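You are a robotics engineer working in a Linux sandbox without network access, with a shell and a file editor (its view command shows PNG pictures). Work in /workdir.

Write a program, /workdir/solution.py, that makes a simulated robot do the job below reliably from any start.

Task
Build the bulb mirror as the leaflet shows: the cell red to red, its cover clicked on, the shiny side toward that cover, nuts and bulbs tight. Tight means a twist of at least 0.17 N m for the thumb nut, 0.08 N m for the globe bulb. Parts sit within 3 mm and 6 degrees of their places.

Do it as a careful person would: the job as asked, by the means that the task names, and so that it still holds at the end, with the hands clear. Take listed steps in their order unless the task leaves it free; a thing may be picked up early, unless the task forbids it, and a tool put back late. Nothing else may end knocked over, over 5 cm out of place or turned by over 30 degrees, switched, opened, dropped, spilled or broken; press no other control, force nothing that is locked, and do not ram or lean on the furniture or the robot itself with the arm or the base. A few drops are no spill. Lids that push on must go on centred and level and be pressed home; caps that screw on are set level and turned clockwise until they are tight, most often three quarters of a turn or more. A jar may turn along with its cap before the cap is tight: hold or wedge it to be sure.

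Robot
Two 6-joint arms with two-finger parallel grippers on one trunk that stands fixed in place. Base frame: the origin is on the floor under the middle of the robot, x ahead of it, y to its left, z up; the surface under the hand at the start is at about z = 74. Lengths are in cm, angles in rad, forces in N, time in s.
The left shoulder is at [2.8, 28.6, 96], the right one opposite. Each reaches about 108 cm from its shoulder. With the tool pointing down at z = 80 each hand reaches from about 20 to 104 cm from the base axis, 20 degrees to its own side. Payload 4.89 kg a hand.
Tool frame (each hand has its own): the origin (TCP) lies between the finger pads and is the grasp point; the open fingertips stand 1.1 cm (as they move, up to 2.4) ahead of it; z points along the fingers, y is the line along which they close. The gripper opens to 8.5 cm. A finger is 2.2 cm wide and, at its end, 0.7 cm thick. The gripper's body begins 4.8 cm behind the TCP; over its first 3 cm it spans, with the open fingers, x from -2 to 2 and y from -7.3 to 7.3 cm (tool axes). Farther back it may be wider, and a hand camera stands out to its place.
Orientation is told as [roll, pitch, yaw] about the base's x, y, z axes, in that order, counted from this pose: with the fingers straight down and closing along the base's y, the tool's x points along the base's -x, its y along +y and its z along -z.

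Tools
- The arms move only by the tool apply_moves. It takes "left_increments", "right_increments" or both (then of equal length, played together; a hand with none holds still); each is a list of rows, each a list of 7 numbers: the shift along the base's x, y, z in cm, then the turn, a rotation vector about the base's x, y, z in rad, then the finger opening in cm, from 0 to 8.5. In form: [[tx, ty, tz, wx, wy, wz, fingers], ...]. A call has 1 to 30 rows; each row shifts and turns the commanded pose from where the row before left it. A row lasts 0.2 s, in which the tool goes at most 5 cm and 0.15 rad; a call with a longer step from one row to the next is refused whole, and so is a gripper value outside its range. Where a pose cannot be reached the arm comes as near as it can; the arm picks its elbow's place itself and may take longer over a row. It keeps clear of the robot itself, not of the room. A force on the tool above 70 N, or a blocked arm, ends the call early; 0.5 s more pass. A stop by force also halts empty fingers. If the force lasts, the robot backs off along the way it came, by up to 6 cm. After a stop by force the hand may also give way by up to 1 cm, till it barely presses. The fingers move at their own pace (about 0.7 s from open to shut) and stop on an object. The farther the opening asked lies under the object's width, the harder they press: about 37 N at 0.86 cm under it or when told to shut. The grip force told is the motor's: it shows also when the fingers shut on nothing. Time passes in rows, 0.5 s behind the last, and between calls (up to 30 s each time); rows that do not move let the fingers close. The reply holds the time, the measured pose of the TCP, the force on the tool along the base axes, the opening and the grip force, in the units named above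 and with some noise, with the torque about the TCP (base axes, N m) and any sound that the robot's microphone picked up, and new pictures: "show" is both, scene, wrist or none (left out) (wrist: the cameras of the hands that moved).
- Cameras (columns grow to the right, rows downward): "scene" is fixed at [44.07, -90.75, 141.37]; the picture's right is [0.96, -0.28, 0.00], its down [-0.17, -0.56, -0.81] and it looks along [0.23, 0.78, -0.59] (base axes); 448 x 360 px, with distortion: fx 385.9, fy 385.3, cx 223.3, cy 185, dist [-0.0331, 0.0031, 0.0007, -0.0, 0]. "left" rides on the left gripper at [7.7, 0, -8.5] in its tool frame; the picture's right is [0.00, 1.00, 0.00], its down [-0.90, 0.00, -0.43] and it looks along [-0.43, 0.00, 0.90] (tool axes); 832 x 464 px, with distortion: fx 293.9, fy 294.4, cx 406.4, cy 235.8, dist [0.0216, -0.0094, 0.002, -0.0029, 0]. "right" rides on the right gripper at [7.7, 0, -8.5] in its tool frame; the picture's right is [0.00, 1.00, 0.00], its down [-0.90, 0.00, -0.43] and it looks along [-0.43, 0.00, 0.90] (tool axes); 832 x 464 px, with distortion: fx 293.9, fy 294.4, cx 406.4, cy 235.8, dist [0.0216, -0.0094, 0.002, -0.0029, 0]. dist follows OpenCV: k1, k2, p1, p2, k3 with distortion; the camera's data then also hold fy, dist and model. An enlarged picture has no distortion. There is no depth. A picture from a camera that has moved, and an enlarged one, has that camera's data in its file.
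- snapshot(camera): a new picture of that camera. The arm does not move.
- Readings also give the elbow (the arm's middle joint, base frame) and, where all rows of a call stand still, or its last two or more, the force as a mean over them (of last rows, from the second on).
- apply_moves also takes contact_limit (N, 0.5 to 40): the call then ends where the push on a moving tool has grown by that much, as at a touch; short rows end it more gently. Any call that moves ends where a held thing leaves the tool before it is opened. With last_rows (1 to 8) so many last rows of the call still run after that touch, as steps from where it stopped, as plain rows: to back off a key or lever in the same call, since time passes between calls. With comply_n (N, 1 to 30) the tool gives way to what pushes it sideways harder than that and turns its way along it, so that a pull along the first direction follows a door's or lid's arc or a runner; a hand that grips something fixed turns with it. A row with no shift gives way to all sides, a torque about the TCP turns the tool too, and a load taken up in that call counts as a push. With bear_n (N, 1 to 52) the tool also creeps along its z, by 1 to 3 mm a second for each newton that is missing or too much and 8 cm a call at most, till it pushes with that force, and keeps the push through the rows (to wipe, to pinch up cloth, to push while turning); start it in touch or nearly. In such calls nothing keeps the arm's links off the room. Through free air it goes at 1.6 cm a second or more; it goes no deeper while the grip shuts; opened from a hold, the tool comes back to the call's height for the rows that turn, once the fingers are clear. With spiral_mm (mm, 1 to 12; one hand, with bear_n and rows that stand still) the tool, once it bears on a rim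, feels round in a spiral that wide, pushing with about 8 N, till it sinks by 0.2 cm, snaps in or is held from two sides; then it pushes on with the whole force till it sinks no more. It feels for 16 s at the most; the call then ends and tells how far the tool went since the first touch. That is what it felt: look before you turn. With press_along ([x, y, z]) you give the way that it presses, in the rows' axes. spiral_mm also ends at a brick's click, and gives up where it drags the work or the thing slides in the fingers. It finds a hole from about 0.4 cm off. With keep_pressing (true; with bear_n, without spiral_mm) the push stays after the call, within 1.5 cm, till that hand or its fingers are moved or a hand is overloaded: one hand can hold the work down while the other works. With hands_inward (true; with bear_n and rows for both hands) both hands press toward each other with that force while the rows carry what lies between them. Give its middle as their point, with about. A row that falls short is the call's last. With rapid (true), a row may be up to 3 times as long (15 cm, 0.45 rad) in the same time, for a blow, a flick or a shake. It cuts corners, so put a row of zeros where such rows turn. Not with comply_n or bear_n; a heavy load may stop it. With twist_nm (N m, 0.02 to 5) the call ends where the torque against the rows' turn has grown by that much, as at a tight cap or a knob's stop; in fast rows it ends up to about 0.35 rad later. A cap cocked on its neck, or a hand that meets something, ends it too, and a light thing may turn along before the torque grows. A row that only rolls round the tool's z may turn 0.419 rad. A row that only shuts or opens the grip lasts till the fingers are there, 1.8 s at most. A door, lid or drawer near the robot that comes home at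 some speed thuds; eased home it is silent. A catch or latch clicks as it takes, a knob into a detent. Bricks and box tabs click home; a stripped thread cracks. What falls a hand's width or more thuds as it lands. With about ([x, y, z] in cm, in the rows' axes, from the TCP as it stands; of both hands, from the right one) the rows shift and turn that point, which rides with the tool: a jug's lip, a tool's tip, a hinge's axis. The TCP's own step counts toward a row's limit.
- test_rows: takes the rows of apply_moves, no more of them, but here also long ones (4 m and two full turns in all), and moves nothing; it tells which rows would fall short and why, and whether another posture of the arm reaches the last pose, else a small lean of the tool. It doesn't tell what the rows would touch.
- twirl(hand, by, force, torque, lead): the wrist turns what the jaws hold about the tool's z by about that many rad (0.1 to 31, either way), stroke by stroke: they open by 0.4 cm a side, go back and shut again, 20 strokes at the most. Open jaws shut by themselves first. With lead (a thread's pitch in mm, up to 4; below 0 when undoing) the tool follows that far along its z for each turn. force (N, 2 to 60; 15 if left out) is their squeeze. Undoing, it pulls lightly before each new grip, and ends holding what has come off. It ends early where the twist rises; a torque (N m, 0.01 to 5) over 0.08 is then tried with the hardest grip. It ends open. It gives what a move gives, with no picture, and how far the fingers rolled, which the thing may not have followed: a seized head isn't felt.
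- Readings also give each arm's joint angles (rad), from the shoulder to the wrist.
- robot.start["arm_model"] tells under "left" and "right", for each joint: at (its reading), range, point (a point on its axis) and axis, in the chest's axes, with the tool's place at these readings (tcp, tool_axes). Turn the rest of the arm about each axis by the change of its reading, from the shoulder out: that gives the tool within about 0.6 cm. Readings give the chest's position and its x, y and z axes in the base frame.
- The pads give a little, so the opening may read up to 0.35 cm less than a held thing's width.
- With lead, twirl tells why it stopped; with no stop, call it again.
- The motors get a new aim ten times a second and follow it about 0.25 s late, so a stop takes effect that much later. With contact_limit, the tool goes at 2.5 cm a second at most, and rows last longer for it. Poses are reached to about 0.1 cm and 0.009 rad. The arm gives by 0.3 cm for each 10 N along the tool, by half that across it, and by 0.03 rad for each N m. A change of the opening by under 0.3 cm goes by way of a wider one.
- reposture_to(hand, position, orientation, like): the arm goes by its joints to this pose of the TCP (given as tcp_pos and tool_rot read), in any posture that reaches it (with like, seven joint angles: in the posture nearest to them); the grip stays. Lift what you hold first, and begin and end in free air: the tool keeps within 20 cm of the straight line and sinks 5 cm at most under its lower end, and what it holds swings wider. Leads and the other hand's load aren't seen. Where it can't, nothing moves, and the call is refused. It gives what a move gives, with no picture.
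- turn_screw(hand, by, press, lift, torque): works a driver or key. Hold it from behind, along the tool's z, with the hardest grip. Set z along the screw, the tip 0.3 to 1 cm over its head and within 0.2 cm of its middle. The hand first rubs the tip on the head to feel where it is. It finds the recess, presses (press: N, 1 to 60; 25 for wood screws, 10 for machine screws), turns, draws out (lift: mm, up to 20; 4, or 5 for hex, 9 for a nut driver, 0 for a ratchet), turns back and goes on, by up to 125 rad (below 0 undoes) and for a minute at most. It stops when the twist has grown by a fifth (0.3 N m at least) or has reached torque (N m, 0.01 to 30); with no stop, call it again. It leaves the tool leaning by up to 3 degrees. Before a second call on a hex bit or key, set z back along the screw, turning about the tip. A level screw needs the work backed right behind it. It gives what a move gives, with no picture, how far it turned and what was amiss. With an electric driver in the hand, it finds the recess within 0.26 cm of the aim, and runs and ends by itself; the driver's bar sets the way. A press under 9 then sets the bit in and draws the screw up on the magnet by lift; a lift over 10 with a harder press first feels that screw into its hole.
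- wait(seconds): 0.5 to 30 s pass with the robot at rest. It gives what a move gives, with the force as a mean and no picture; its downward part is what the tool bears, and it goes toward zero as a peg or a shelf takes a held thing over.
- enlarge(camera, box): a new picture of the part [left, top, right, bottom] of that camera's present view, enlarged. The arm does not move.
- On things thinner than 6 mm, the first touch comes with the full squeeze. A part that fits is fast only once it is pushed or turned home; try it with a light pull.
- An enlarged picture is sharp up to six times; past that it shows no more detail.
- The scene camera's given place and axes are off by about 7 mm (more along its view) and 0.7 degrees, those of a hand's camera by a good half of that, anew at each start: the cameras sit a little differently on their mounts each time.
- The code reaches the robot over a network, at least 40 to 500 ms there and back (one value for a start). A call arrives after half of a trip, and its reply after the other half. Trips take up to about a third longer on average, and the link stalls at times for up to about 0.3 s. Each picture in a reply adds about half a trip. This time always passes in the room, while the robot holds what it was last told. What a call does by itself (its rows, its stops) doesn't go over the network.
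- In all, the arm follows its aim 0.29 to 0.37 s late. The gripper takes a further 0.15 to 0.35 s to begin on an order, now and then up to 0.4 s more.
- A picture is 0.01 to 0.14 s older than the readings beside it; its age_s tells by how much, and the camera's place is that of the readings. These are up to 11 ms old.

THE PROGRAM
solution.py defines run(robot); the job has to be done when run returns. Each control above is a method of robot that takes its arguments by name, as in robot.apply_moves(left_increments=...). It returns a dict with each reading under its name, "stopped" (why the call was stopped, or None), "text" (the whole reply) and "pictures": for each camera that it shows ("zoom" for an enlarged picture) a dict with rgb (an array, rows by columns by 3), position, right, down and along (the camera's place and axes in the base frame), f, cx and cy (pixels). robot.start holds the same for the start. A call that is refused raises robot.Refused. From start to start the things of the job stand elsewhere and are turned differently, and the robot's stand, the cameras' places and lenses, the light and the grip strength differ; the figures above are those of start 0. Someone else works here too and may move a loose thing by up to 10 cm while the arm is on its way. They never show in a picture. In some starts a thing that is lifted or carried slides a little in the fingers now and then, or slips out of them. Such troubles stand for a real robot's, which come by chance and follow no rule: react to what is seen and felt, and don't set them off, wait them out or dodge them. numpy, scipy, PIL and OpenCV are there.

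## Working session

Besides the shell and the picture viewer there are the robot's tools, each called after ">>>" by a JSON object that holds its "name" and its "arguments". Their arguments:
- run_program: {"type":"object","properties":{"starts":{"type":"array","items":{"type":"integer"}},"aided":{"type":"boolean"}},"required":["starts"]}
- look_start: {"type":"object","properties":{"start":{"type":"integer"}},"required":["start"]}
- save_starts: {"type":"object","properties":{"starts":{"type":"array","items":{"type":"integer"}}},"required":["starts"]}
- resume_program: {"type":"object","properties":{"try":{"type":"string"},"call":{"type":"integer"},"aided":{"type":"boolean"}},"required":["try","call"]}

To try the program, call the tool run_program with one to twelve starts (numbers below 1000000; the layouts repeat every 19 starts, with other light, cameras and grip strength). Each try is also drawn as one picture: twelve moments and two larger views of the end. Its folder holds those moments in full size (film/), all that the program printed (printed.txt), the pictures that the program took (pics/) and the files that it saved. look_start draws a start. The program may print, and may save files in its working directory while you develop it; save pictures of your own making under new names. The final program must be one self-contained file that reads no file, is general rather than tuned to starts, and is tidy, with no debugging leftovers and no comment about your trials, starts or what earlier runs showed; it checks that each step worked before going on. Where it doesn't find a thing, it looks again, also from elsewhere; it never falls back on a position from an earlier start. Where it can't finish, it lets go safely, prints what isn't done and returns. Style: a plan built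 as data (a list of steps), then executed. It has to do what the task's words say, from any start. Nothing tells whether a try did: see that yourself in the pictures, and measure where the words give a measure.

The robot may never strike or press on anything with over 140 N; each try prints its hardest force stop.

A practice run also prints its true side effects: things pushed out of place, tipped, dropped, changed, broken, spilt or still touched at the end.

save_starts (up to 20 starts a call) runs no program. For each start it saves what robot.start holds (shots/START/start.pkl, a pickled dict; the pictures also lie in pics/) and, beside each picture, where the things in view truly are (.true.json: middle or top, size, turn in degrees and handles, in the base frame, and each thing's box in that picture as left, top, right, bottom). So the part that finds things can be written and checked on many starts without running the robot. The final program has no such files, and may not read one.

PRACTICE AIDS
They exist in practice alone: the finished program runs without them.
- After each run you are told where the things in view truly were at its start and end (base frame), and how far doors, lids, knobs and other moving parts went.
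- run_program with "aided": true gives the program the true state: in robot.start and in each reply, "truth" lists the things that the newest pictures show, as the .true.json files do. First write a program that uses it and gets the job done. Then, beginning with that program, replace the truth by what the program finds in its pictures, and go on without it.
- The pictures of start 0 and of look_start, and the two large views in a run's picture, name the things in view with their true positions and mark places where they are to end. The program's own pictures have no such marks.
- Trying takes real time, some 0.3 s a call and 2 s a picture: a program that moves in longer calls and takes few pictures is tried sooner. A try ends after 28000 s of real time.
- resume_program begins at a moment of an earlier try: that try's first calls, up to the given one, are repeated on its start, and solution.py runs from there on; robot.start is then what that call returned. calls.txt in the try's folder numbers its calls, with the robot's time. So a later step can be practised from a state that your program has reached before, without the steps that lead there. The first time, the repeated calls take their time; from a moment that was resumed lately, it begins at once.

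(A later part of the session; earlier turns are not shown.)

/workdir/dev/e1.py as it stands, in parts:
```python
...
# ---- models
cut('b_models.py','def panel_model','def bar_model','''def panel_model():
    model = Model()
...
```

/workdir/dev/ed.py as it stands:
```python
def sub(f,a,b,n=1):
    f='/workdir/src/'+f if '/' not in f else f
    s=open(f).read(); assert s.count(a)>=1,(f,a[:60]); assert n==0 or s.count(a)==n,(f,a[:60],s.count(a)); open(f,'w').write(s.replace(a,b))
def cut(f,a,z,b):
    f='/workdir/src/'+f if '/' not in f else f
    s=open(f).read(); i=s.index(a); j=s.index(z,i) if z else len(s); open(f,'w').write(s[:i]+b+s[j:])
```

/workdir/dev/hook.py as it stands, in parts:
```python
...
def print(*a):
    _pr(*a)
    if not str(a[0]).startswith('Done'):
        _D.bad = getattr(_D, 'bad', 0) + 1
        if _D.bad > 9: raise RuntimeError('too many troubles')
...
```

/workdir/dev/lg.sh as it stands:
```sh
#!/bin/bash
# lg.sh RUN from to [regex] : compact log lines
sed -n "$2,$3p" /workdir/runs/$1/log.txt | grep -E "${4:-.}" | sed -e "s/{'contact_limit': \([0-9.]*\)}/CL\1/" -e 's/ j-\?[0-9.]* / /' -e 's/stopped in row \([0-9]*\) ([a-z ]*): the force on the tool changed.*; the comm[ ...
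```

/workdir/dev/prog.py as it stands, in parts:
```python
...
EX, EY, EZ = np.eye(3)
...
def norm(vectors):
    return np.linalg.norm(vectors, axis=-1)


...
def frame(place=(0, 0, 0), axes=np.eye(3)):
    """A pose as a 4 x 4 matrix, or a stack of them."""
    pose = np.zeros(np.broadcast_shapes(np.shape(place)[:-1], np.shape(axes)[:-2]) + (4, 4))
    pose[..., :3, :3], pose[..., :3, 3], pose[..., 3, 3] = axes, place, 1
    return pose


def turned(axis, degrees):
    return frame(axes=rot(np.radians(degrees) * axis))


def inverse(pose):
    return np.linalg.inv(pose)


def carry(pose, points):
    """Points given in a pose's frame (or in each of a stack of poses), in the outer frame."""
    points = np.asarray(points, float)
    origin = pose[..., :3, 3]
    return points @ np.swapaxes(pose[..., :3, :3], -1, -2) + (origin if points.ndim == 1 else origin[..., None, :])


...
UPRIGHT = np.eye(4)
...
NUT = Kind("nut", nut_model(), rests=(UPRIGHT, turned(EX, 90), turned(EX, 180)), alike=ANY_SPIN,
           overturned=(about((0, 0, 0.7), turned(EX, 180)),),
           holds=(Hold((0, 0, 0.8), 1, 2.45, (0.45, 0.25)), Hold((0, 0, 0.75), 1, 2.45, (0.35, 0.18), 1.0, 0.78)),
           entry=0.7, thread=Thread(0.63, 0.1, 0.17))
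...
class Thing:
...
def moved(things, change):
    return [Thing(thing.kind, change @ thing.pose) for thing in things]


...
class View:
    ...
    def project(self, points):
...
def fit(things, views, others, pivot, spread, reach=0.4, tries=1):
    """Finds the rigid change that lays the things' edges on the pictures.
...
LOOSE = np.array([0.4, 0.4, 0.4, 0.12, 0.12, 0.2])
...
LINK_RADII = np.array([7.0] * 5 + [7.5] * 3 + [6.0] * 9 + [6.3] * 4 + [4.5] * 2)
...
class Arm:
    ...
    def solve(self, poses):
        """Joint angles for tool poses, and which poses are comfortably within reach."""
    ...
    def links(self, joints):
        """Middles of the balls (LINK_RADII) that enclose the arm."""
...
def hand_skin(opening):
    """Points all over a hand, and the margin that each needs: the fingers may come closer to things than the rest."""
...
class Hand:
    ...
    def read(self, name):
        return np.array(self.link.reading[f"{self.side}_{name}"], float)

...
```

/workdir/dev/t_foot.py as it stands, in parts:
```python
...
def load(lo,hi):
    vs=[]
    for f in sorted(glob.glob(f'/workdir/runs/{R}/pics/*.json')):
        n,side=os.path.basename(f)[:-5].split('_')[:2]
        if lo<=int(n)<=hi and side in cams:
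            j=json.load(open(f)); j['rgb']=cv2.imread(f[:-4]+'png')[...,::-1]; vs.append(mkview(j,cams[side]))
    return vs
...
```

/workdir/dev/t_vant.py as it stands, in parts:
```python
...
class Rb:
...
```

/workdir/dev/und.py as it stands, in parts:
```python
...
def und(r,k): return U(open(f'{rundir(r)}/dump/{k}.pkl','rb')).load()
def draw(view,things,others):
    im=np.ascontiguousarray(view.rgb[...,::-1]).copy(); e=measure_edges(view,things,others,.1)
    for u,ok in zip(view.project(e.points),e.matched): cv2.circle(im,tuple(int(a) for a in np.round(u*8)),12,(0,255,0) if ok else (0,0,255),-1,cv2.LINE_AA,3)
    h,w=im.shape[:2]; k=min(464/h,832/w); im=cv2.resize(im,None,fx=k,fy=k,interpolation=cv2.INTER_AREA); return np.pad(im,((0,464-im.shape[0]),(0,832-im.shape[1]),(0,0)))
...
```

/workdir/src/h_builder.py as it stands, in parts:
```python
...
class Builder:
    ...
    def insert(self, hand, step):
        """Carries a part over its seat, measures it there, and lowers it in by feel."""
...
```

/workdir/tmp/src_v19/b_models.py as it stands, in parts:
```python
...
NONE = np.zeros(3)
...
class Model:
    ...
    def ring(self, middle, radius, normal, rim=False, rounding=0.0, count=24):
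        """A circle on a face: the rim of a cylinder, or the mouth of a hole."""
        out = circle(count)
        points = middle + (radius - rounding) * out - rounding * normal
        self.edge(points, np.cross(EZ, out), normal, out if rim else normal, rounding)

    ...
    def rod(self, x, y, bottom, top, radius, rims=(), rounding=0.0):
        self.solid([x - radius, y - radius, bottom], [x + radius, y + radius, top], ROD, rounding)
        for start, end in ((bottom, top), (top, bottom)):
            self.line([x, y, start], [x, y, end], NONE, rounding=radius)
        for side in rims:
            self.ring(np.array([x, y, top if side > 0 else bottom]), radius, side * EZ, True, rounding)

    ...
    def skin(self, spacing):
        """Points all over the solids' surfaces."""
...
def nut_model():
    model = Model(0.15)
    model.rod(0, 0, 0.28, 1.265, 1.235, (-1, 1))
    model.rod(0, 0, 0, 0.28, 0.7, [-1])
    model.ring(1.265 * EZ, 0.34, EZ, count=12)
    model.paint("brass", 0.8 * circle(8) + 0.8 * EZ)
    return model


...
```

```bash
cd /workdir; for s in 7 13 20; do echo == $s; grep -n -E "^###|SURVEY|GRASP.*(left|right)|^     nut|UPSET|IN nut|STOP" runs/023_start$s/log.txt | sed -e 's/F\[.*\] w/ w/' | cut -c1-150 | awk '/UPSET/{p=1} p' | uniq -f3 | head -48; done
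```

```text
== 7
180:  UPSET at [74.07 20.92 74.65] yaw 15.0 tilt 0.2 TRUE d[-0.07 -0.02  0.05] yaw 72.0 tilt 1
201:  SURVEY56 36s
215:     nut at [74.03 20.92 74.62] yaw 0.0 tilt 1.4 TRUE d[-0.03 -0.02 -0.02] yaw 72.0 tilt 0
216:     nut at [ 61.07 -26.54  75.17] yaw 0.1 tilt 7.1 TRUE d[ 0.13 -0.06  0.03] yaw -149.0 tilt 3
280:  GRASP116 nut left cost 1.20 hold0 open 4.0 lean 0.01/0.00
299:138 t470 l 22r {'contact_limit': 2.5} [74.11, 20.96, 76.74] e1.32/0.006  w2.56/39.2 j0.108 set_down STOP 13 the force on the tool c 
370:  GRASP179 nut left cost 1.51 hold0 open 4.0 lean 0.01/0.00
389:163 t567 l 22r {'contact_limit': 2.5} [73.85, 20.95, 76.74] e1.19/0.002  w2.59/39.0 j0.112 set_down STOP 13 the force on the tool c 
468:  UPSET at [74.01 21.1  74.69] yaw -0.1 tilt 0.2 TRUE d[-0.01  0.    0.01] yaw 72.0 tilt 0
489:  SURVEY243 29s
503:     nut at [ 61.14 -26.61  75.12] yaw -0.0 tilt 5.1 TRUE d[0.06 0.01 0.08] yaw -149.0 tilt 3
504:     nut at [73.99 21.09 74.59] yaw 0.0 tilt 0.9 TRUE d[0.01 0.01 0.01] yaw 72.0 tilt 0
567:  GRASP302 nut right cost 1.25 hold0 open 4.0 lean 0.19/0.17
570:### At the first nut: there is no free way for the right hand.
632:  GRASP361 nut right cost 1.56 hold0 open 4.0 lean 0.19/0.17
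635:### At the first nut: there is no free way for the right hand.
699:  GRASP420 nut right cost 0.56 hold0 open 4.0 lean 0.06/0.00
719:  IN nut at [68.41  6.59 92.31] yaw 16.2 tilt 0.3 TRUE d[ 0.09  0.01 -0.01] yaw -132.0 tilt 1
721:233 t850 r 8r {'contact_limit': 5} [68.31, 6.88, 92.99] e0.46/0.005  w2.53/38.8 j-1.358 go>insert>feel_in STOP 8  the force on the tool c 
725:236 t855 r 8r {'contact_limit': 5} [68.48, 6.72, 93.17] e0.64/0.002  w2.53/38.9 j-1.36 go>insert>feel_in STOP 6  the force on the tool c 
729:239 t860 r 8r {'contact_limit': 5} [68.37, 6.99, 93.0] e0.53/0.001  w2.53/38.8 j-1.356 go>insert>feel_in STOP 8  the force on the tool c 
736:243 t868 r 7r {'contact_limit': 5} [68.35, 6.97, 92.44] e0.56/0.000  w2.53/38.8 j-1.356 go>insert>press_home STOP 6  the force on the tool c 
745:### Done: the first nut.
746:### Done: the second nut.
747:### Done: the middle bulb.
748:### Done: the second bulb.
749:### Done: the third bulb.
== 13
122:  UPSET at [47.68  3.53 76.87] yaw -129.8 tilt 109.9 TRUE d[-0.08  0.07  0.03] yaw -125.0 tilt 109
143:  SURVEY41 27s
157:     nut at [ 81.06 -29.22  74.64] yaw -0.0 tilt 4.5 TRUE d[-0.16 -0.18 -0.04] yaw -132.0 tilt 0
158:     nut at [48.57  4.5  74.95] yaw 0.3 tilt 4.8 TRUE d[ 0.23 -0.4   0.25] yaw -136.0 tilt 90
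221:  GRASP100 nut left cost 4.29 hold1 open 4.0 lean 0.73/0.73
234:  UPSET at [80.03 47.18 75.51] yaw -179.8 tilt 171.9 TRUE d[-0.03  0.02 -0.01] yaw -179.0 tilt 171
255:  SURVEY103 33s
269:     nut at [ 80.97 -29.22  74.67] yaw -0.0 tilt 2.0 TRUE d[-0.07 -0.18 -0.07] yaw -132.0 tilt 0
270:     nut at [80.08 47.41 74.38] yaw 0.1 tilt 3.9 TRUE d[ 0.02 -0.11  0.22] yaw -177.0 tilt 180
333:  GRASP162 nut left cost 0.34 hold0 open 4.0 lean 0.01/0.00
366:  IN nut at [64.1  21.23 92.35] yaw -18.8 tilt 0.2 TRUE d[-0.   -0.03  0.25] yaw 164.0 tilt 179
381:### The nut is 0.55 cm and 1 degrees off its seat.
448:  GRASP236 nut left cost 2.44 hold0 open 4.0 lean 1.04/0.52
450:  GRASP238 nut left cost 2.45 hold0 open 4.0 lean 1.04/0.52
454:  GRASP242 nut left cost 2.46 hold0 open 4.0 lean 1.04/0.52
455:  GRASP243 nut left cost 3.80 hold1 open 4.0 lean 0.74/0.87
465:### The nut cannot go in as it lies; it is set down elsewhere first.
466:162 t534 l 30r  [65.99, 26.13, 96.19] e29.35/1.416  w0.0/20.2 j-0.119 set_down>travel>follow STOP 8  the held thing left the thud
467:### At the first nut: the nut is not in the fingers any more.
530:  GRASP304 nut left cost 3.65 hold1 open 4.0 lean 0.71/0.70
542:### At the first nut: there is no free way for the left hand.
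== 20
122:  UPSET at [ 67.35 -47.84  76.93] yaw 165.1 tilt 110.1 TRUE d[-0.05  0.04 -0.03] yaw -105.0 tilt 110
143:  SURVEY41 27s
157:     nut at [ 53.64 -36.43  74.64] yaw 0.0 tilt 3.4 TRUE d[-0.04 -0.07 -0.04] yaw -124.0 tilt 0
158:     nut at [ 67.86 -48.1   74.57] yaw 0.8 tilt 17.8 TRUE d[-0.16  0.2   0.63] yaw -106.0 tilt 90
222:  GRASP100 nut right cost 2.19 hold0 open 4.0 lean 0.68/0.73
234:  UPSET at [ 67.97 -47.98  75.75] yaw -105.0 tilt 171.9 TRUE d[-0.07 -0.02  0.05] yaw -105.0 tilt 171
255:  SURVEY103 36s
269:     nut at [ 53.52 -36.44  74.59] yaw 0.3 tilt 3.9 TRUE d[ 0.08 -0.06  0.01] yaw -124.0 tilt 0
270:     nut at [ 67.74 -47.9   74.37] yaw -0.1 tilt 2.2 TRUE d[ 0.16 -0.1   1.43] yaw -105.0 tilt 171
334:  GRASP162 nut right cost 0.35 hold0 open 4.0 lean 0.01/0.00
359:  IN nut at [56.78 -3.99 92.25] yaw 41.1 tilt 0.2 TRUE d[ 0.02 -0.01  0.35] yaw -64.0 tilt 178
470:### The nut is looked for anew.
478:### One view is left out: there is no free way for the right hand.
482:### One view is left out: there is no free way for the left hand.
487:  SURVEY260 22s
501:     nut at [ 53.62 -36.46  74.6 ] yaw -0.0 tilt 2.1 TRUE d[-0.02 -0.04 -0.  ] yaw -124.0 tilt 0
502:     nut at [56.7  -4.1  77.63] yaw 2.5 tilt 155.0 TRUE d[ 0.   -0.   -0.23] yaw -68.0 tilt 180
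567:  GRASP321 nut right cost 3.19 hold0 open 4.0 lean 0.69/0.87
568:  GRASP322 nut right cost 2.11 hold0 open 4.0 lean 0.70/0.87
578:### The nut cannot go in as it lies; it is set down elsewhere first.
590:187 t611 r 22r {'contact_limit': 2.5} [73.51, -48.06, 76.54] e1.30/0.004  w2.42/30.7 j-0.145 go>fetch>set_down STOP 13 the force on the tool c 
600:### At the first nut: the right arm was stopped on its way.
```

```bash
cd /workdir && dev/lg.sh 023_start20 568 612 . 200 | grep -v -E 'enlarge|GRASP.*None' | cut -c1-200; echo; dev/lg.sh 023_start13 455 560 . 200 | grep -v -E 'enlarge|GRASP.*None|best_reading|snapshot|^     [a-m,o-z]' | cut -c1-190 | head -50
```

```text
  GRASP322 nut right cost 2.11 hold0 open 4.0 lean 0.70/0.87
172 t566 r 24r  [57.95,-9.31,83.63] e0.27/0.005 F[0.9,-0.4,-0.6] M[-0.03,-0.02,0.0] w3.92/0.1 take_hold>travel>follow  
  FIT323 nut 3v e0.85(183) c0.98 moved 0.01/0.1 at [56.67 -4.08 77.39] yaw -0.5 tilt 179.2 TRUE d[ 0.03 -0.02  0.01] yaw -68.0 tilt 180 take_hold>refine>fit
  FIT324 nut 3v e0.84(183) c0.98 moved 0.01/0.2 at [56.67 -4.08 77.39] yaw -0.5 tilt 179.4 TRUE d[ 0.03 -0.02  0.01] yaw -68.0 tilt 180 take_hold>refine>fit
174 t568 r 2r  [57.69,-8.07,82.3] e0.12/0.004 F[-0.9,0.9,0.2] M[-0.01,0.0,-0.01] w3.92/0.0 go>fetch>take_hold  
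175 t571 r 10r CL6 [57.05,-5.28,78.72] e0.20/0.004 F[0.9,0.7,0.0] M[0.01,-0.01,-0.02] w3.92/0.0 go>fetch>take_hold  
176 t573 r 3r  [57.06,-5.3,78.77] e0.03/0.003 F[-0.3,-0.8,1.3] M[-0.01,0.01,-0.01] w2.42/30.8 take_hold>pinch>grip  
177 t575 r 5r CL15 [57.05,-5.31,80.21] e0.05/0.004 F[-0.8,-0.3,-0.7] M[-0.01,0.01,-0.03] w2.42/30.8 go>fetch>lift  
178 t578 r 11r  [57.14,-5.27,93.67] e0.11/0.004 F[0.1,0.0,-0.4] M[0.01,0.03,0.02] w2.42/30.5 go>fetch>lift  
### The nut cannot go in as it lies; it is set down elsewhere first.
179 t586 r 30r  [70.6,-40.12,95.98] e0.20/0.005 F[-0.5,1.0,0.1] M[0.0,0.01,-0.03] w2.42/30.9 set_down>travel>follow  
180 t591 r 22r  [73.6,-47.8,80.6] e0.22/0.004 F[-0.6,0.6,0.6] M[0.03,-0.02,-0.03] w2.42/30.6 set_down>travel>follow  
182 t603 l 25r  [67.55,-22.62,96.21] e0.26/0.005 F[0.6,0.7,0.2] M[0.02,0.01,0.01] w8.53/0.1 vantage>travel>follow  
184 t604 r 1r  [73.62,-47.81,80.58] e0.03/0.004 F[-0.5,-0.2,-0.3] M[0.01,-0.03,-0.01] w2.42/30.7 fetch>set_down>measure_load  
  FIT325 nut 2v e0.86(67) c0.68 moved 0.09/1.3 at [ 72.31 -47.79  79.23] yaw -90.5 tilt 91.0 TRUE d[-0.01 -0.01 -0.03] yaw -123.0 tilt 90 measure_load>find_load>fit
  FIT326 nut 2v e0.86(67) c0.68 moved 0.09/1.3 at [ 72.31 -47.79  79.23] yaw -90.5 tilt 91.0 TRUE d[-0.01 -0.01 -0.03] yaw -123.0 tilt 90 measure_load>find_load>fit
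185 t606 r 3r  [73.51,-47.98,79.56] e0.03/0.006 F[1.0,0.7,-1.0] M[0.0,-0.02,-0.02] w2.42/31.1 fetch>set_down>align  
186 t608 r 5r CL4 [73.48,-48.07,77.73] e0.09/0.005 F[-0.7,-0.2,-0.2] M[-0.01,0.02,0.02] w2.42/30.6 go>fetch>set_down  
    part rel [14.62 48.65  2.4 ]
187 t611 r 22r CL2.5 [73.51,-48.06,76.54] e1.30/0.004 F[-0.9,-0.4,0.5] M[-0.01,0.0,0.03] w2.42/30.7 go>fetch>set_down STOP 13 the force on the tool c 
    part rel [14.58 48.65  1.21]
188 t612 r 3r  [73.51,-48.06,76.54] e0.00/0.000 F[-0.7,0.0,0.2] M[-0.01,0.0,0.0] w3.2/0.1 release>let_go>grip  
189 t614 r 5r  [74.67,-48.03,77.43] e0.06/0.000 F[-0.3,-0.3,-0.6] M[-0.01,0.0,-0.02] w3.2/0.1 fetch>set_down>release  
190 t616 r 4r  [75.97,-47.96,78.57] e2.79/0.006 F[0.4,0.4,0.2] M[0.0,0.01,0.01] w3.2/0.1 fetch>set_down>release  
191 t617 r 0r {'seconds': 1} [75.94,-47.97,78.57] e2.81/0.006 F[0.4,-0.1,0.0] M[0.0,0.01,0.02] w3.2/0.0 fetch>set_down>release  
192 t619 r 3r  [75.94,-47.97,78.57] e0.00/0.000 F[0.2,-0.1,0.3] M[-0.01,-0.01,0.02] w8.51/0.1 inspect>vantage>grip  
193 t624 l 18r  [47.96,41.92,107.95] e0.10/0.006 F[0.6,0.0,-0.6] M[-0.01,-0.03,0.01] w8.53/0.0 park>leave>follow  
194 t628 r 30r  [75.7,-48.04,82.41] e15.00/1.960 F[-0.4,-0.4,0.1] M[0.02,-0.01,-0.01] w8.51/0.0 vantage>travel>follow  
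195 t629 r 0r {'seconds': 1} [75.7,-48.04,82.41] e15.00/1.960 F[-0.2,0.6,0.6] M[0.01,0.01,0.0] w8.51/0.0 vantage>travel>follow  
### At the first nut: the right arm was stopped on its way.
196 t632 r 30r  [75.43,-48.19,85.22] e11.85/1.957 F[-0.1,-0.1,-1.0] M[-0.03,0.01,0.01] w8.51/0.0 vantage>travel>follow  
197 t634 r 0r {'seconds': 1} [75.43,-48.18,85.2] e11.85/1.957 F[-0.5,-1.1,-0.2] M[-0.03,-0.02,0.01] w8.51/0.1 vantage>travel>follow  
### At the first nut: the right arm was stopped on its way.
198 t638 r 30r  [75.25,-48.07,86.85] e10.08/1.954 F[0.1,1.2,0.3] M[-0.02,0.04,0.02] w8.51/0.1 vantage>travel>follow  
199 t639 r 0r {'seconds': 1} [75.24,-48.07,86.85] e10.07/1.955 F[-0.5,-0.1,0.1] M[0.02,0.01,0.01] w8.51/0.0 vantage>travel>follow  
### At the first nut: the right arm was stopped on its way.
200 t643 r 30r  [75.1,-48.09,87.87] e9.45/1.952 F[-0.8,0.6,0.0] M[-0.01,-0.03,0.0] w8.51/0.2 vantage>travel>follow  
201 t645 r 0r {'seconds': 1} [75.08,-48.08,87.86] e9.44/1.954 F[-0.4,-0.3,0.1] M[0.01,0.03,0.02] w8.51/0.1 vantage>travel>follow  
### At the first nut: the right arm was stopped on its way.
202 t647 r 29r  [74.96,-48.08,88.94] e9.65/1.951 F[-0.7,1.0,-0.9] M[-0.03,-0.01,0.02] w8.51/0.1 vantage>travel>follow  
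203 t648 r 0r {'seconds': 1} [74.97,-48.08,88.92] e9.65/1.951 F[0.5,0.0,-0.2] M[-0.02,0.03,0.0] w8.51/0.1 vantage>travel>follow  
### At the first nut: the right arm was stopped on its way.

  GRASP243 nut left cost 3.80 hold1 open 4.0 lean 0.74/0.87
155 t521 l 23r  [57.23,21.47,93.17] e0.25/0.004 F[0.4,-0.2,-0.6] M[0.03,0.03,-0.02] w3.95/0.1 take_hold>travel>follow  
  FIT244 nut 3v e0.87(175) c0.98 moved 0.02/0.4 at [64.16 21.24 89.36] yaw -18.7 tilt 179.8 TRUE d[-0.06 -0.04  0.04] yaw 169.0 tilt 180 take_hold>refine>fit
  FIT245 nut 3v e0.85(180) c0.98 moved 0.02/0.5 at [64.16 21.24 89.37] yaw -18.7 tilt 179.9 TRUE d[-0.06 -0.04  0.03] yaw 169.0 tilt 180 take_hold>refine>fit
157 t523 l 2r  [58.53,21.56,92.46] e0.09/0.003 F[-0.7,-0.5,-0.5] M[0.01,0.04,0.02] w3.95/0.1 go>fetch>take_hold  
158 t526 l 11r CL6 [62.65,21.52,90.13] e0.24/0.003 F[-0.4,0.1,0.3] M[0.03,-0.02,0.0] w3.95/0.0 go>fetch>take_hold  
159 t528 l 3r  [62.64,21.43,90.14] e0.06/0.006 F[-0.4,-2.6,-0.8] M[-0.01,0.05,-0.09] w2.4/24.9 take_hold>pinch>grip  
160 t530 l 5r CL15 [62.65,21.42,91.53] e0.12/0.006 F[0.8,-3.7,-2.4] M[-0.04,0.01,-0.08] w2.4/24.8 go>fetch>lift  
161 t531 l 3r  [62.49,21.58,93.07] e0.21/0.002 F[0.8,-0.2,-1.5] M[0.0,-0.03,0.02] w2.4/24.6 go>fetch>lift  
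### The nut cannot go in as it lies; it is set down elsewhere first.
162 t534 l 30r  [65.99,26.13,96.19] e29.35/1.416 F[0.0,0.4,0.2] M[0.02,0.03,0.01] w0.0/20.2 set_down>travel>follow STOP 8  the held thing left the thud
### At the first nut: the nut is not in the fingers any more.
163 t537 r 12r  [73.2,-31.88,86.23] e0.31/0.005 F[0.1,0.3,0.1] M[-0.03,-0.01,0.01] w8.5/0.0 vantage>travel>follow  
165 t546 r 27r  [76.38,-22.21,86.18] e0.48/0.007 F[0.0,0.4,0.0] M[0.02,-0.01,-0.03] w8.5/0.0 vantage>travel>follow  
  FIT302 nut 10v e0.93(172) c0.99 moved 0.02/0.5 at [ 80.94 -29.36  74.61] yaw 0.0 tilt 0.5 TRUE d[-0.04 -0.04 -0.01] yaw -132.0 tilt 0 inspect>refine>fit
  FIT303 nut 10v e0.93(172) c0.99 moved 0.02/0.5 at [ 80.94 -29.36  74.61] yaw 0.0 tilt 0.5 TRUE d[-0.04 -0.04 -0.01] yaw -132.0 tilt 0 inspect>refine>fit
  GRASP304 nut left cost 3.65 hold1 open 4.0 lean 0.71/0.70
167 t570 r 14r  [48.18,-41.85,108.08] e0.25/0.009 F[0.2,0.5,-0.9] M[0.01,0.02,0.02] w8.5/0.0 park>leave>follow  
168 t574 l 19r  [79.71,-24.73,81.07] e0.33/0.006 F[0.8,0.0,0.1] M[-0.01,-0.05,-0.01] w4.0/0.1 take_hold>travel>follow  
  FIT305 nut 3v e0.98(177) c0.98 moved 0.04/0.5 at [ 80.91 -29.38  74.63] yaw -0.0 tilt 0.6 TRUE d[-0.01 -0.02 -0.03] yaw -132.0 tilt 0 take_hold>refine>fit
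  FIT306 nut 3v e0.98(177) c0.98 moved 0.04/0.5 at [ 80.91 -29.38  74.63] yaw -0.0 tilt 0.6 TRUE d[-0.01 -0.02 -0.03] yaw -132.0 tilt 0 take_hold>refine>fit
170 t576 l 2r  [80.04,-25.82,80.41] e0.19/0.006 F[0.5,0.1,-0.5] M[0.02,-0.05,0.01] w4.0/0.0 go>fetch>take_hold  
171 t579 l 11r CL6 [80.77,-28.66,76.83] e0.04/0.006 F[-0.1,0.4,0.2] M[-0.01,-0.06,0.02] w4.0/0.0 go>fetch>take_hold  
172 t581 l 3r  [80.77,-28.66,76.85] e0.02/0.006 F[0.0,0.5,0.6] M[-0.02,0.0,0.02] w2.53/24.2 take_hold>pinch>grip  
173 t583 l 5r CL15 [80.75,-28.74,78.4] e0.10/0.006 F[0.8,0.0,0.4] M[0.0,0.03,0.0] w2.53/24.9 go>fetch>lift  
174 t584 l 3r  [80.74,-28.76,79.92] e0.07/0.006 F[-0.7,0.0,-0.2] M[-0.03,-0.02,0.0] w2.53/24.6 go>fetch>lift  
175 t594 r 3r  [48.11,-42.07,107.96] e0.14/0.014 F[-0.3,-0.5,0.1] M[0.02,-0.01,0.02] w8.5/0.0 park>leave>follow  
### At the first nut: there is no free way for the left hand.
176 t611 r 3r  [48.09,-42.14,107.82] e0.25/0.013 F[0.2,0.1,-0.3] M[0.01,0.01,0.0] w8.5/0.0 park>leave>follow  
### At the first nut: there is no free way for the left hand.
177 t624 r 3r  [48.04,-41.99,107.93] e0.08/0.012 F[-0.3,-0.6,0.3] M[-0.01,0.0,0.0] w8.5/0.0 park>leave>follow  
### At the first nut: there is no free way for the left hand.
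178 t637 r 3r  [48.03,-41.99,107.93] e0.08/0.012 F[-0.1,-0.1,0.8] M[0.0,0.02,0.02] w8.5/0.0 park>leave>follow  
### At the first nut: there is no free way for the left hand.
179 t653 r 3r  [47.99,-42.15,107.9] e0.18/0.013 F[0.2,-0.3,0.2] M[0.0,0.04,0.02] w8.5/0.0 park>leave>follow  
### At the first nut: there is no free way for the left hand.
180 t670 r 3r  [48.03,-42.02,107.92] e0.09/0.011 F[0.6,0.5,0.2] M[-0.01,0.0,-0.03] w8.5/0.1 park>leave>follow  
### At the first nut: there is no free way for the left hand.
181 t686 r 3r  [48.05,-42.03,108.03] e0.07/0.011 F[-0.2,0.2,-0.8] M[0.01,0.02,0.02] w8.5/0.0 park>leave>follow  
### At the first nut: there is no free way for the left hand.
Traceback (most recent call last):
  File "solution.py",line 2117,in persist
    return action()
  File "<string>",line 32,in go
  File "solution.py",line 2026,in put_in
    self.insert(hand,step)
```

```bash
cd /workdir && for s in 13 20; do dev/lg.sh 023_start$s 270 335 'FIT|enlarge' 130 | awk '/enlarge/{print;n=0;next} {n++; if(n<=2||n>=27)print}' | sed 's/TRUE d/T/'; done
```

```text
116 l enlarge [337,159,475,236] choose_part>inspect>look
  FIT104 nut 1v e0.85(56) c0.94 moved 0.28/0.0 at [80.11 47.33 74.36] yaw -0.0 tilt 0.0 T[-0.01 -0.03  0.24] yaw -177.0 tilt 
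  FIT105 nut 1v e0.85(72) c0.94 moved 0.06/0.0 at [80.11 47.35 74.65] yaw 0.0 tilt 180.0 T[-0.01 -0.05 -0.05] yaw -177.0 tilt
  FIT130 nut 1v e0.85(57) c0.94 moved 0.04/3.1 at [80.1  47.37 74.38] yaw 0.1 tilt 1.0 T[ 0.   -0.07  0.22] yaw -177.0 tilt 1
  FIT131 nut 1v e0.87(73) c0.94 moved 0.18/3.2 at [80.09 47.39 74.69] yaw 0.1 tilt 179.1 T[ 0.01 -0.09 -0.09] yaw -177.0 tilt
118 l enlarge [339,156,478,234] choose_part>inspect>look
  FIT132 nut 2v e0.86(113) c0.97 moved 0.31/0.0 at [80.13 47.31 74.34] yaw -0.0 tilt 0.0 T[-0.03 -0.01  0.26] yaw -177.0 tilt
  FIT133 nut 2v e0.80(145) c0.91 moved 0.11/0.0 at [80.13 47.31 74.62] yaw 0.0 tilt 180.0 T[-0.03 -0.01 -0.02] yaw -177.0 til
  FIT158 nut 2v e0.85(114) c0.97 moved 0.11/3.2 at [80.13 47.31 74.34] yaw -0.1 tilt 1.1 T[-0.03 -0.01  0.26] yaw -177.0 tilt
  FIT159 nut 2v e0.83(146) c0.95 moved 0.16/3.2 at [80.13 47.31 74.63] yaw -0.1 tilt 178.9 T[-0.03 -0.01 -0.03] yaw -177.0 ti
  FIT160 nut 10v e0.86(156) c0.91 moved 0.04/0.5 at [80.12 47.34 74.37] yaw -0.0 tilt 0.6 T[-0.02 -0.04  0.23] yaw -177.0 til
  FIT161 nut 10v e0.86(156) c0.94 moved 0.04/0.5 at [80.12 47.34 74.37] yaw -0.0 tilt 0.5 T[-0.02 -0.04  0.23] yaw -177.0 til
120 l enlarge [334,191,472,269] fetch>take_hold>look
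116 r enlarge [336,160,474,237] choose_part>inspect>look
  FIT104 nut 1v e0.84(59) c0.83 moved 0.35/0.0 at [ 67.79 -47.9   74.28] yaw -0.0 tilt 0.0 T[ 0.11 -0.1   1.52] yaw -105.0 ti
  FIT105 nut 1v e0.85(77) c0.94 moved 0.04/0.0 at [ 67.74 -47.94  74.61] yaw -0.0 tilt 180.0 T[ 0.16 -0.06  1.19] yaw -105.0 
  FIT130 nut 1v e0.87(59) c0.83 moved 0.11/1.3 at [ 67.8  -47.9   74.28] yaw -0.1 tilt 0.9 T[ 0.1  -0.1   1.52] yaw -105.0 ti
  FIT131 nut 1v e0.85(77) c0.94 moved 0.10/1.3 at [ 67.75 -47.94  74.61] yaw -0.0 tilt 179.1 T[ 0.15 -0.06  1.19] yaw -105.0 
119 r enlarge [333,162,472,240] choose_part>inspect>look
  FIT132 nut 2v e0.87(116) c0.94 moved 0.34/0.0 at [ 67.77 -47.91  74.3 ] yaw -0.0 tilt 0.0 T[ 0.13 -0.09  1.5 ] yaw -105.0 t
  FIT133 nut 2v e0.80(150) c0.97 moved 0.06/0.0 at [ 67.77 -47.92  74.58] yaw -0.0 tilt 180.0 T[ 0.13 -0.08  1.22] yaw -105.0
  FIT158 nut 2v e0.87(115) c0.94 moved 0.08/1.8 at [ 67.77 -47.92  74.3 ] yaw -0.1 tilt 0.4 T[ 0.13 -0.08  1.5 ] yaw -105.0 t
  FIT159 nut 2v e0.81(149) c0.97 moved 0.08/1.9 at [ 67.76 -47.92  74.58] yaw -0.1 tilt 179.7 T[ 0.14 -0.08  1.22] yaw -105.0
  FIT160 nut 10v e0.88(165) c0.97 moved 0.01/0.5 at [ 67.78 -47.91  74.3 ] yaw 0.0 tilt 0.5 T[ 0.12 -0.09  1.5 ] yaw -105.0 t
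  FIT161 nut 10v e0.88(165) c0.95 moved 0.01/0.6 at [ 67.78 -47.91  74.3 ] yaw 0.0 tilt 0.6 T[ 0.12 -0.09  1.5 ] yaw -105.0 t
```

```bash
cd /workdir/dev && export OMP_NUM_THREADS=1 OPENBLAS_NUM_THREADS=1; cat > t_up.py <<'EOF'
from und import *
ims=[]
for R,k in (('023_start13',159),('023_start20',159),('019_start63',127)):
    d=und(R,k); T=moved(d['things'],d['result'].change); r=fit(T,d['views'],d['others'],frame(T[0].middle),LOOSE*.5,.2); T=moved(T,r.change); print(r.edges,r.shown)
    for v in d['views']:
        im=draw(v,T,d['others']); c=v.project(T[0].middle).astype(int); ims.append(np.hstack([cv2.resize(x[max(0,c[1]-130):c[1]+130,c[0]-130:c[0]+130],(440,440)) for x in (im,v.rgb[...,::-1])]))
cv2.imwrite('/workdir/tmp/a.png',np.vstack([np.hstack(ims[i:i+2]) for i in (0,2,4)]))
EOF
python t_up.py
```

```text
0.7986577181208053 146
0.8235294117647058 150
0.8807947019867549 148
```

View /workdir/tmp/a.png

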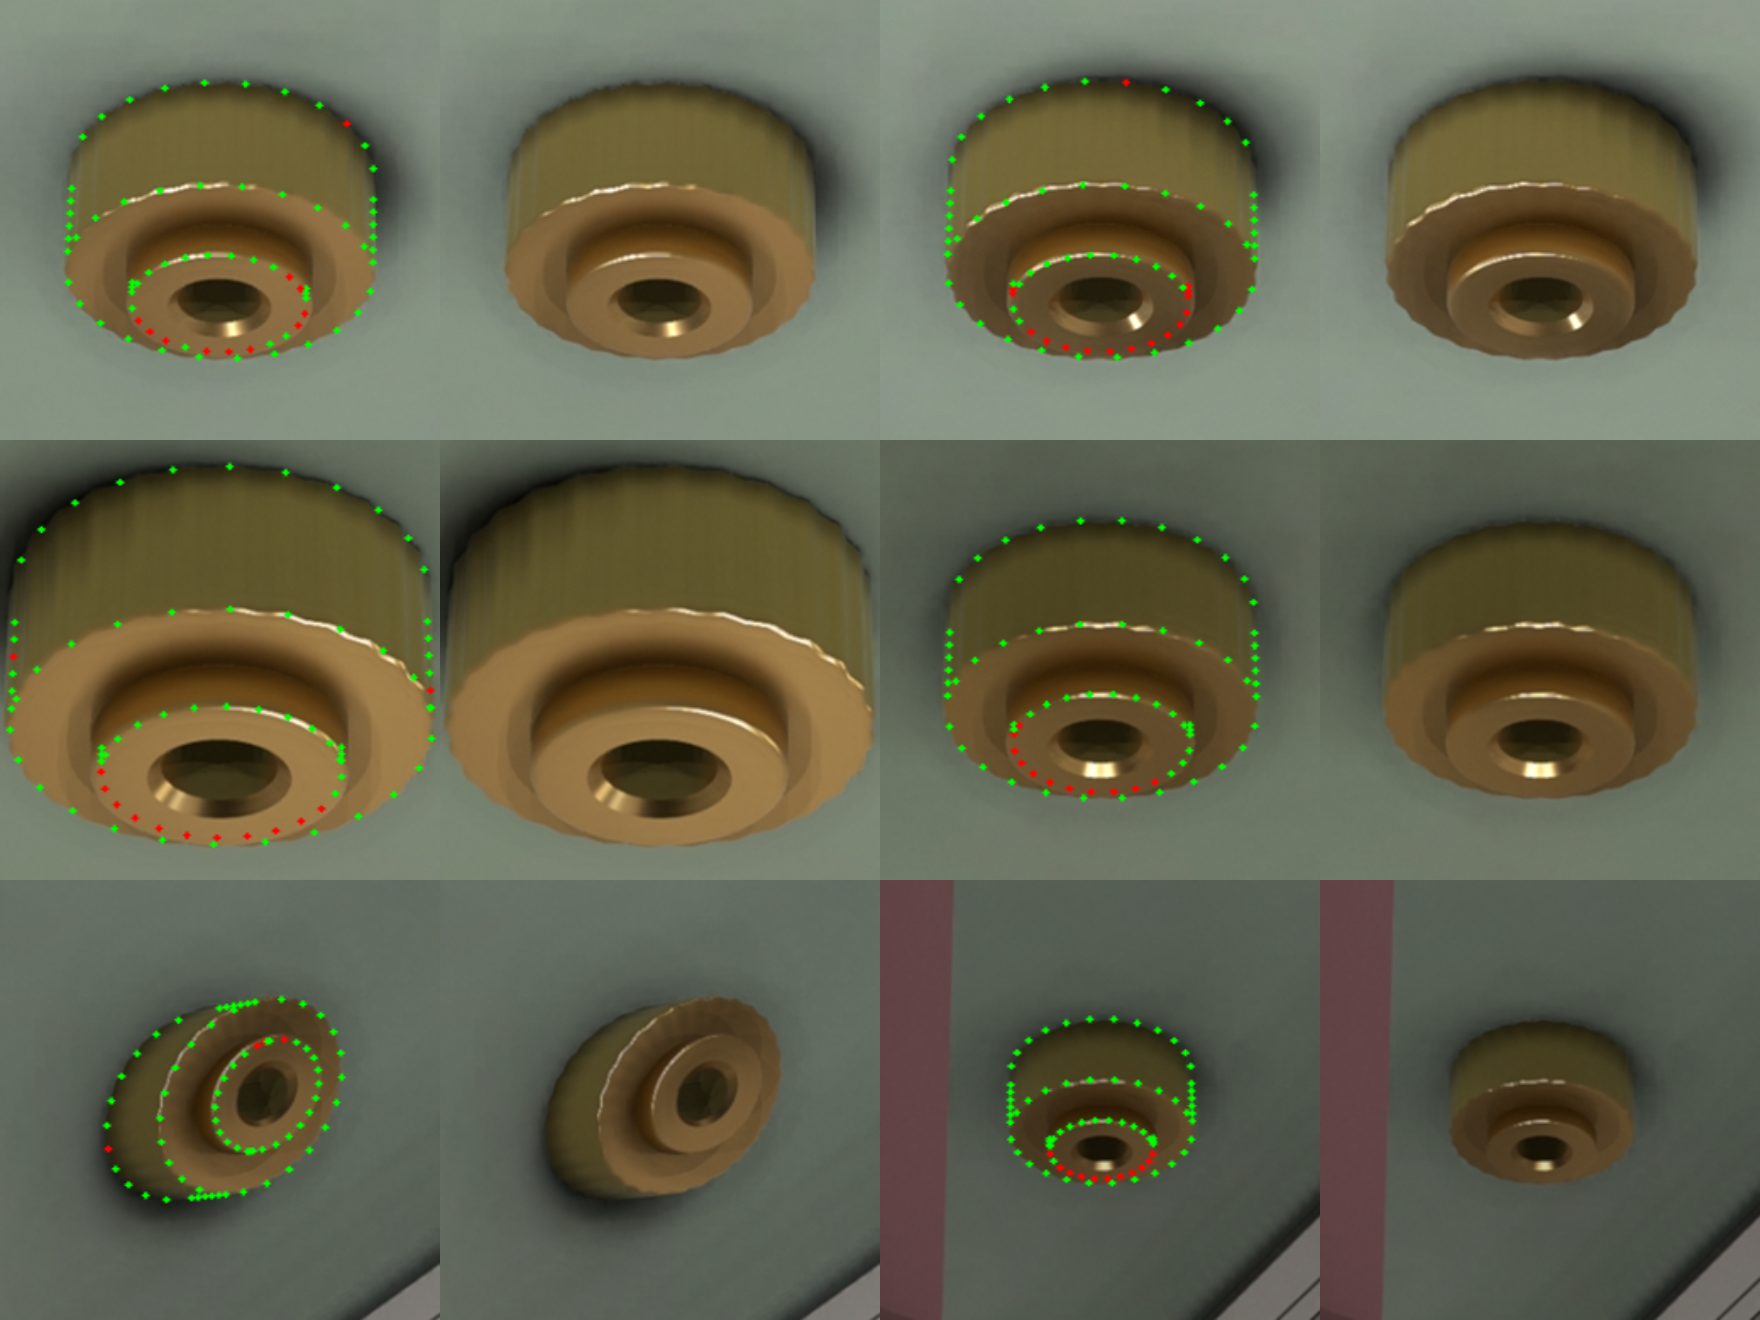

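```bash
cd /workdir && cat > tmp/e.py <<'EOF'
import sys; sys.path.insert(0,'/workdir/dev')
from ed import *
sub('b_models.py','''    model.rod(0, 0, 0, 0.28, 0.7, [-1])
    model.ring(1.265 * EZ, 0.34, EZ, count=12)
''','''    model.rod(0, 0, 0, 0.28, 0.74, [-1])
    model.ring(1.265 * EZ, 0.34, EZ, count=12)
    model.ring(0.28 * EZ, 0.76, -EZ, count=16)
    model.ring(NONE, 0.42, -EZ, count=16)
''')
EOF
python tmp/e.py; cd dev; cat > t_up2.py <<'EOF'
from und import *
import re
for R in sys.argv[1:]:
  for f in sorted(glob.glob(f'/workdir/runs/{R}/log.txt')):
    R=f.split('/')[-2]; L=open(f).read(); seen=set()
    for k,nv,at,dd,tl in re.findall(r'FIT(\d+) nut (\d)v .*? at \[([^\]]*)\] yaw \S+ tilt \S+ TRUE d\[([^\]]*)\] yaw \S+ tilt (\d+) inspect>best',L):
        d=und(R,int(k)); key=d['views'][-1].file
        if key in seen or 45<int(tl)<135: continue
        seen.add(key); p=d['things'][0].pose; o=''
        for up in (1,-1):
            q=p if p[2,2]*up>0 else p@NUT.overturned[0]
            if abs(q[2,2])<.8: q=frame(carry(p,[0,0,.7]))@(UPRIGHT if up>0 else turned(EX,180))@frame([0,0,-.7])
            t=Thing(NUT,q); r=fit([t],d['views'],d['others'],frame(t.middle),LOOSE*.5,d['reach'],3); t.pose=r.change@q
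            o+=f' | e{r.edges:.2f}({r.shown:.0f}) m{1.7*r.matched-r.shown:.0f} low {t.skin(.3)[:,2].min()-74:.2f}'
        print(R,k,nv,'true tilt',tl,o)
EOF
export OMP_NUM_THREADS=1 OPENBLAS_NUM_THREADS=1; python t_up2.py 023_start13 019_start63 > ../tmp/o1 & python t_up2.py 023_start20 018_start3[3-7] > ../tmp/o2; wait; cat ../tmp/o1 ../tmp/o2
```

```text
023_start13 32 1 true tilt 0  | e0.93(58) m39 low 0.00 | e0.52(101) m-9 low 0.30
023_start13 35 1 true tilt 0  | e0.95(56) m39 low 0.02 | e0.51(98) m-10 low 0.30
023_start13 104 1 true tilt 180  | e0.85(57) m30 low -0.21 | e0.90(98) m57 low 0.13
023_start13 132 2 true tilt 180  | e0.85(114) m56 low -0.30 | e0.90(198) m110 low -0.01
023_start13 176 1 true tilt 180  | e0.00(0) m0 low 3.00 | e0.00(0) m0 low 3.14
023_start13 204 2 true tilt 180  | e0.00(0) m0 low 3.00 | e0.00(0) m0 low 3.14
023_start13 246 1 true tilt 0  | e0.95(59) m41 low -0.07 | e0.51(102) m-10 low 0.18
023_start13 274 2 true tilt 0  | e0.97(116) m81 low -0.03 | e0.53(200) m-16 low 0.25
019_start63 97 1 true tilt 0  | e0.94(59) m40 low -0.02 | e0.64(103) m13 low 0.27
019_start63 117 1 true tilt 0  | e0.93(58) m39 low -0.06 | e0.54(100) m-5 low 0.19
019_start63 124 1 true tilt 180  | e0.80(57) m25 low -0.34 | e0.95(99) m66 low -0.02
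019_start63 126 2 true tilt 180  | e0.85(114) m54 low -0.28 | e0.93(200) m120 low 0.02
019_start63 133 1 true tilt 180  | e0.82(58) m27 low -0.32 | e0.94(101) m66 low 0.04
019_start63 135 2 true tilt 180  | e0.86(117) m58 low -0.30 | e0.91(202) m116 low -0.01
019_start63 143 1 true tilt 180  | e0.80(58) m25 low -0.29 | e0.97(100) m70 low -0.04
019_start63 145 2 true tilt 180  | e0.74(115) m33 low -0.30 | e0.77(200) m65 low 0.09
019_start63 152 1 true tilt 180  | e0.80(57) m25 low -0.25 | e0.95(99) m66 low 0.10
019_start63 154 2 true tilt 180  | e0.83(113) m50 low -0.30 | e0.92(196) m117 low -0.00
023_start20 32 1 true tilt 0  | e0.92(59) m38 low 0.46 | e0.48(103) m-16 low 0.71
023_start20 35 1 true tilt 0  | e0.92(57) m36 low 0.44 | e0.50(99) m-12 low 0.71
023_start20 104 1 true tilt 171  | e0.87(59) m33 low -0.33 | e0.86(103) m52 low 0.02
023_start20 132 2 true tilt 171  | e0.86(116) m57 low -0.34 | e0.88(201) m105 low -0.05
023_start20 176 1 true tilt 180  | e0.00(0) m0 low 3.00 | e0.00(0) m0 low 3.14
023_start20 204 2 true tilt 180  | e0.00(0) m0 low 3.00 | e0.00(0) m0 low 3.14
023_start20 232 3 true tilt 180  | e0.00(0) m0 low 3.00 | e0.00(0) m0 low 3.14
023_start20 261 1 true tilt 180  | e0.87(42) m24 low 2.45 | e0.90(86) m50 low 2.83
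023_start20 289 2 true tilt 180  | e0.88(80) m44 low 2.45 | e0.90(159) m88 low 2.76
018_start33 100 1 true tilt 0  | e0.92(57) m36 low -0.06 | e0.33(97) m-41 low -0.38
018_start33 120 1 true tilt 22  | e0.58(64) m2 low -0.16 | e0.43(100) m-25 low -0.25
018_start33 126 1 true tilt 22  | e0.90(58) m36 low -0.04 | e0.30(97) m-46 low -0.51
018_start34 99 1 true tilt 0  | e0.93(58) m39 low -0.04 | e0.49(96) m-13 low -0.42
018_start34 119 1 true tilt 0  | e0.95(56) m39 low -0.05 | e0.52(98) m-8 low 0.21
018_start35 95 1 true tilt 3  | e0.93(56) m38 low 0.50 | e0.54(98) m-4 low 0.71
018_start35 115 1 true tilt 0  | e0.95(59) m41 low 0.03 | e0.53(103) m-8 low 0.31
018_start36 99 1 true tilt 4  | e0.95(57) m40 low 0.46 | e0.44(101) m-23 low 0.72
018_start36 119 1 true tilt 0  | e0.92(58) m37 low -0.09 | e0.53(100) m-6 low 0.18
018_start37 94 1 true tilt 0  | e0.95(57) m40 low -0.05 | e0.55(98) m-3 low 0.21
018_start37 114 1 true tilt 19  | e0.86(55) m30 low -0.03 | e0.51(96) m-11 low -0.00
```

```bash
cd /workdir && sed -n 590,600p runs/023_start20/log.txt | cut -c1-250; ls runs/023_start20 runs/023_start20/film; cat > dev/t_self2.py <<'EOF'
from t_vant import *
Rb.start=pickle.load(open('/workdir/runs/023_start20/dump/start.pkl','rb'))
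R='023_start20'
b=Builder(Rb); h=b.hands[1]
v=und(R,325)['views'][0]; tool=v.told@inverse(MOUNT0); print(v.side,tool)
print(h.arm.limits.T)
for p in ([73.51,-48.06,76.54],[74.67,-48.03,77.43],[75.97,-47.96,78.57],[78.1,-47.96,80.4],[75.7,-48.04,82.41],[75.43,-48.19,85.22],[74.96,-48.08,88.94]):
    q=frame(p,tool[:3,:3]); j,ok=h.arm.solve(q[None]); L=h.arm.links(j)[0]; sk=carry(q,hand_skin(8.5)[0])
    print(p,j[0],ok,(norm(sk[:,None]-L[None]).min(0)-LINK_RADII).round(1)[5:])
EOF
cd dev; python t_self2.py
```

```text
187 t611 r 22r {'contact_limit': 2.5} [73.51, -48.06, 76.54] e1.30/0.004 F[-0.9, -0.4, 0.5] M[-0.01, 0.0, 0.03] w2.42/30.7 j-0.145 go>fetch>set_down STOP 13 the force on the tool c 
    part rel [14.58 48.65  1.21]
188 t612 r 3r  [73.51, -48.06, 76.54] e0.00/0.000 F[-0.7, 0.0, 0.2] M[-0.01, 0.0, 0.0] w3.2/0.1 j-0.145 release>let_go>grip  
189 t614 r 5r  [74.67, -48.03, 77.43] e0.06/0.000 F[-0.3, -0.3, -0.6] M[-0.01, 0.0, -0.02] w3.2/0.1 j-0.143 fetch>set_down>release  
190 t616 r 4r  [75.97, -47.96, 78.57] e2.79/0.006 F[0.4, 0.4, 0.2] M[0.0, 0.01, 0.01] w3.2/0.1 j-0.141 fetch>set_down>release  
191 t617 r 0r {'seconds': 1} [75.94, -47.97, 78.57] e2.81/0.006 F[0.4, -0.1, 0.0] M[0.0, 0.01, 0.02] w3.2/0.0 j-0.141 fetch>set_down>release  
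192 t619 r 3r  [75.94, -47.97, 78.57] e0.00/0.000 F[0.2, -0.1, 0.3] M[-0.01, -0.01, 0.02] w8.51/0.1 j-0.141 inspect>vantage>grip  
193 t624 l 18r  [47.96, 41.92, 107.95] e0.10/0.006 F[0.6, 0.0, -0.6] M[-0.01, -0.03, 0.01] w8.53/0.0 j-0.707 park>leave>follow  
194 t628 r 30r  [75.7, -48.04, 82.41] e15.00/1.960 F[-0.4, -0.4, 0.1] M[0.02, -0.01, -0.01] w8.51/0.0 j-0.141 vantage>travel>follow  
195 t629 r 0r {'seconds': 1} [75.7, -48.04, 82.41] e15.00/1.960 F[-0.2, 0.6, 0.6] M[0.01, 0.01, 0.0] w8.51/0.0 j-0.141 vantage>travel>follow  
### At the first nut: the right arm was stopped on its way.
runs/023_start20:
calls.txt
dump
film
film.png
log.txt
pics
printed.txt
solution.py

runs/023_start20/film:
00_0s.png
01_20s.png
02_69s.png
03_94s.png
04_138s.png
05_176s.png
06_213s.png
07_296s.png
08_366s.png
09_438s.png
10_566s.png
11_652s.png
right [[ -0.64   0.    -0.77  73.55]
 [  0.     1.     0.   -47.82]
 [  0.77   0.    -0.64  80.54]
 [  0.     0.     0.     1.  ]]
[[-2.97 -1.66  0.03 -1.15 -2.97 -3.05]
 [ 2.97  1.95  2.86  4.76  2.97  3.05]]
[73.51, -48.06, 76.54] [-0.23  1.27  0.53  0.94  1.74 -0.15] [ True] [25.7 25.5 26.6 24.4 20.6 17.1 13.9 10.8  8.2  6.6  6.4  7.6  4.5  4.   1.9  1.7 -0.9 -3.3]
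[74.67, -48.03, 77.43] [-0.22  1.32  0.4   0.86  1.74 -0.14] [ True] [24.5 24.3 25.4 23.2 19.5 16.  12.8 10.   7.5  6.1  6.2  7.7  4.5  4.   1.9  1.7 -0.9 -3.3]
[75.97, -47.96, 78.57] [-0.22  1.42  0.16  0.72  1.74 -0.14] [False] [22.4 22.2 23.4 21.2 17.5 14.  10.9  8.4  6.3  5.2  5.8  7.7  4.5  4.   1.9  1.7 -0.9 -3.2]
[78.1, -47.96, 80.4] [-0.22  1.54 -0.14  0.56  1.73 -0.14] [False] [22.1 22.  23.2 21.  17.1 13.4 10.2  7.5  5.8  4.6  4.8  6.7  3.9  3.8  0.8  0.2 -2.3 -2.2]
[75.7, -48.04, 82.41] [-0.22  1.39  0.13  0.66  1.74 -0.14] [False] [21.5 21.3 22.5 20.3 16.6 13.1 10.   7.6  5.8  4.8  5.5  7.7  4.5  4.   1.9  1.7 -0.9 -3.2]
[75.43, -48.19, 85.22] [-0.22  1.38  0.07  0.59  1.74 -0.14] [False] [20.6 20.4 21.7 19.5 15.7 12.2  9.1  6.8  5.2  4.4  5.3  7.7  4.5  4.   1.9  1.7 -0.9 -3.2]
[74.96, -48.08, 88.94] [-0.22  1.37  0.    0.51  1.74 -0.14] [False] [19.7 19.5 20.8 18.5 14.7 11.2  8.   5.8  4.5  3.9  5.1  7.6  4.5  4.   1.8  1.7 -1.  -3.2]
```

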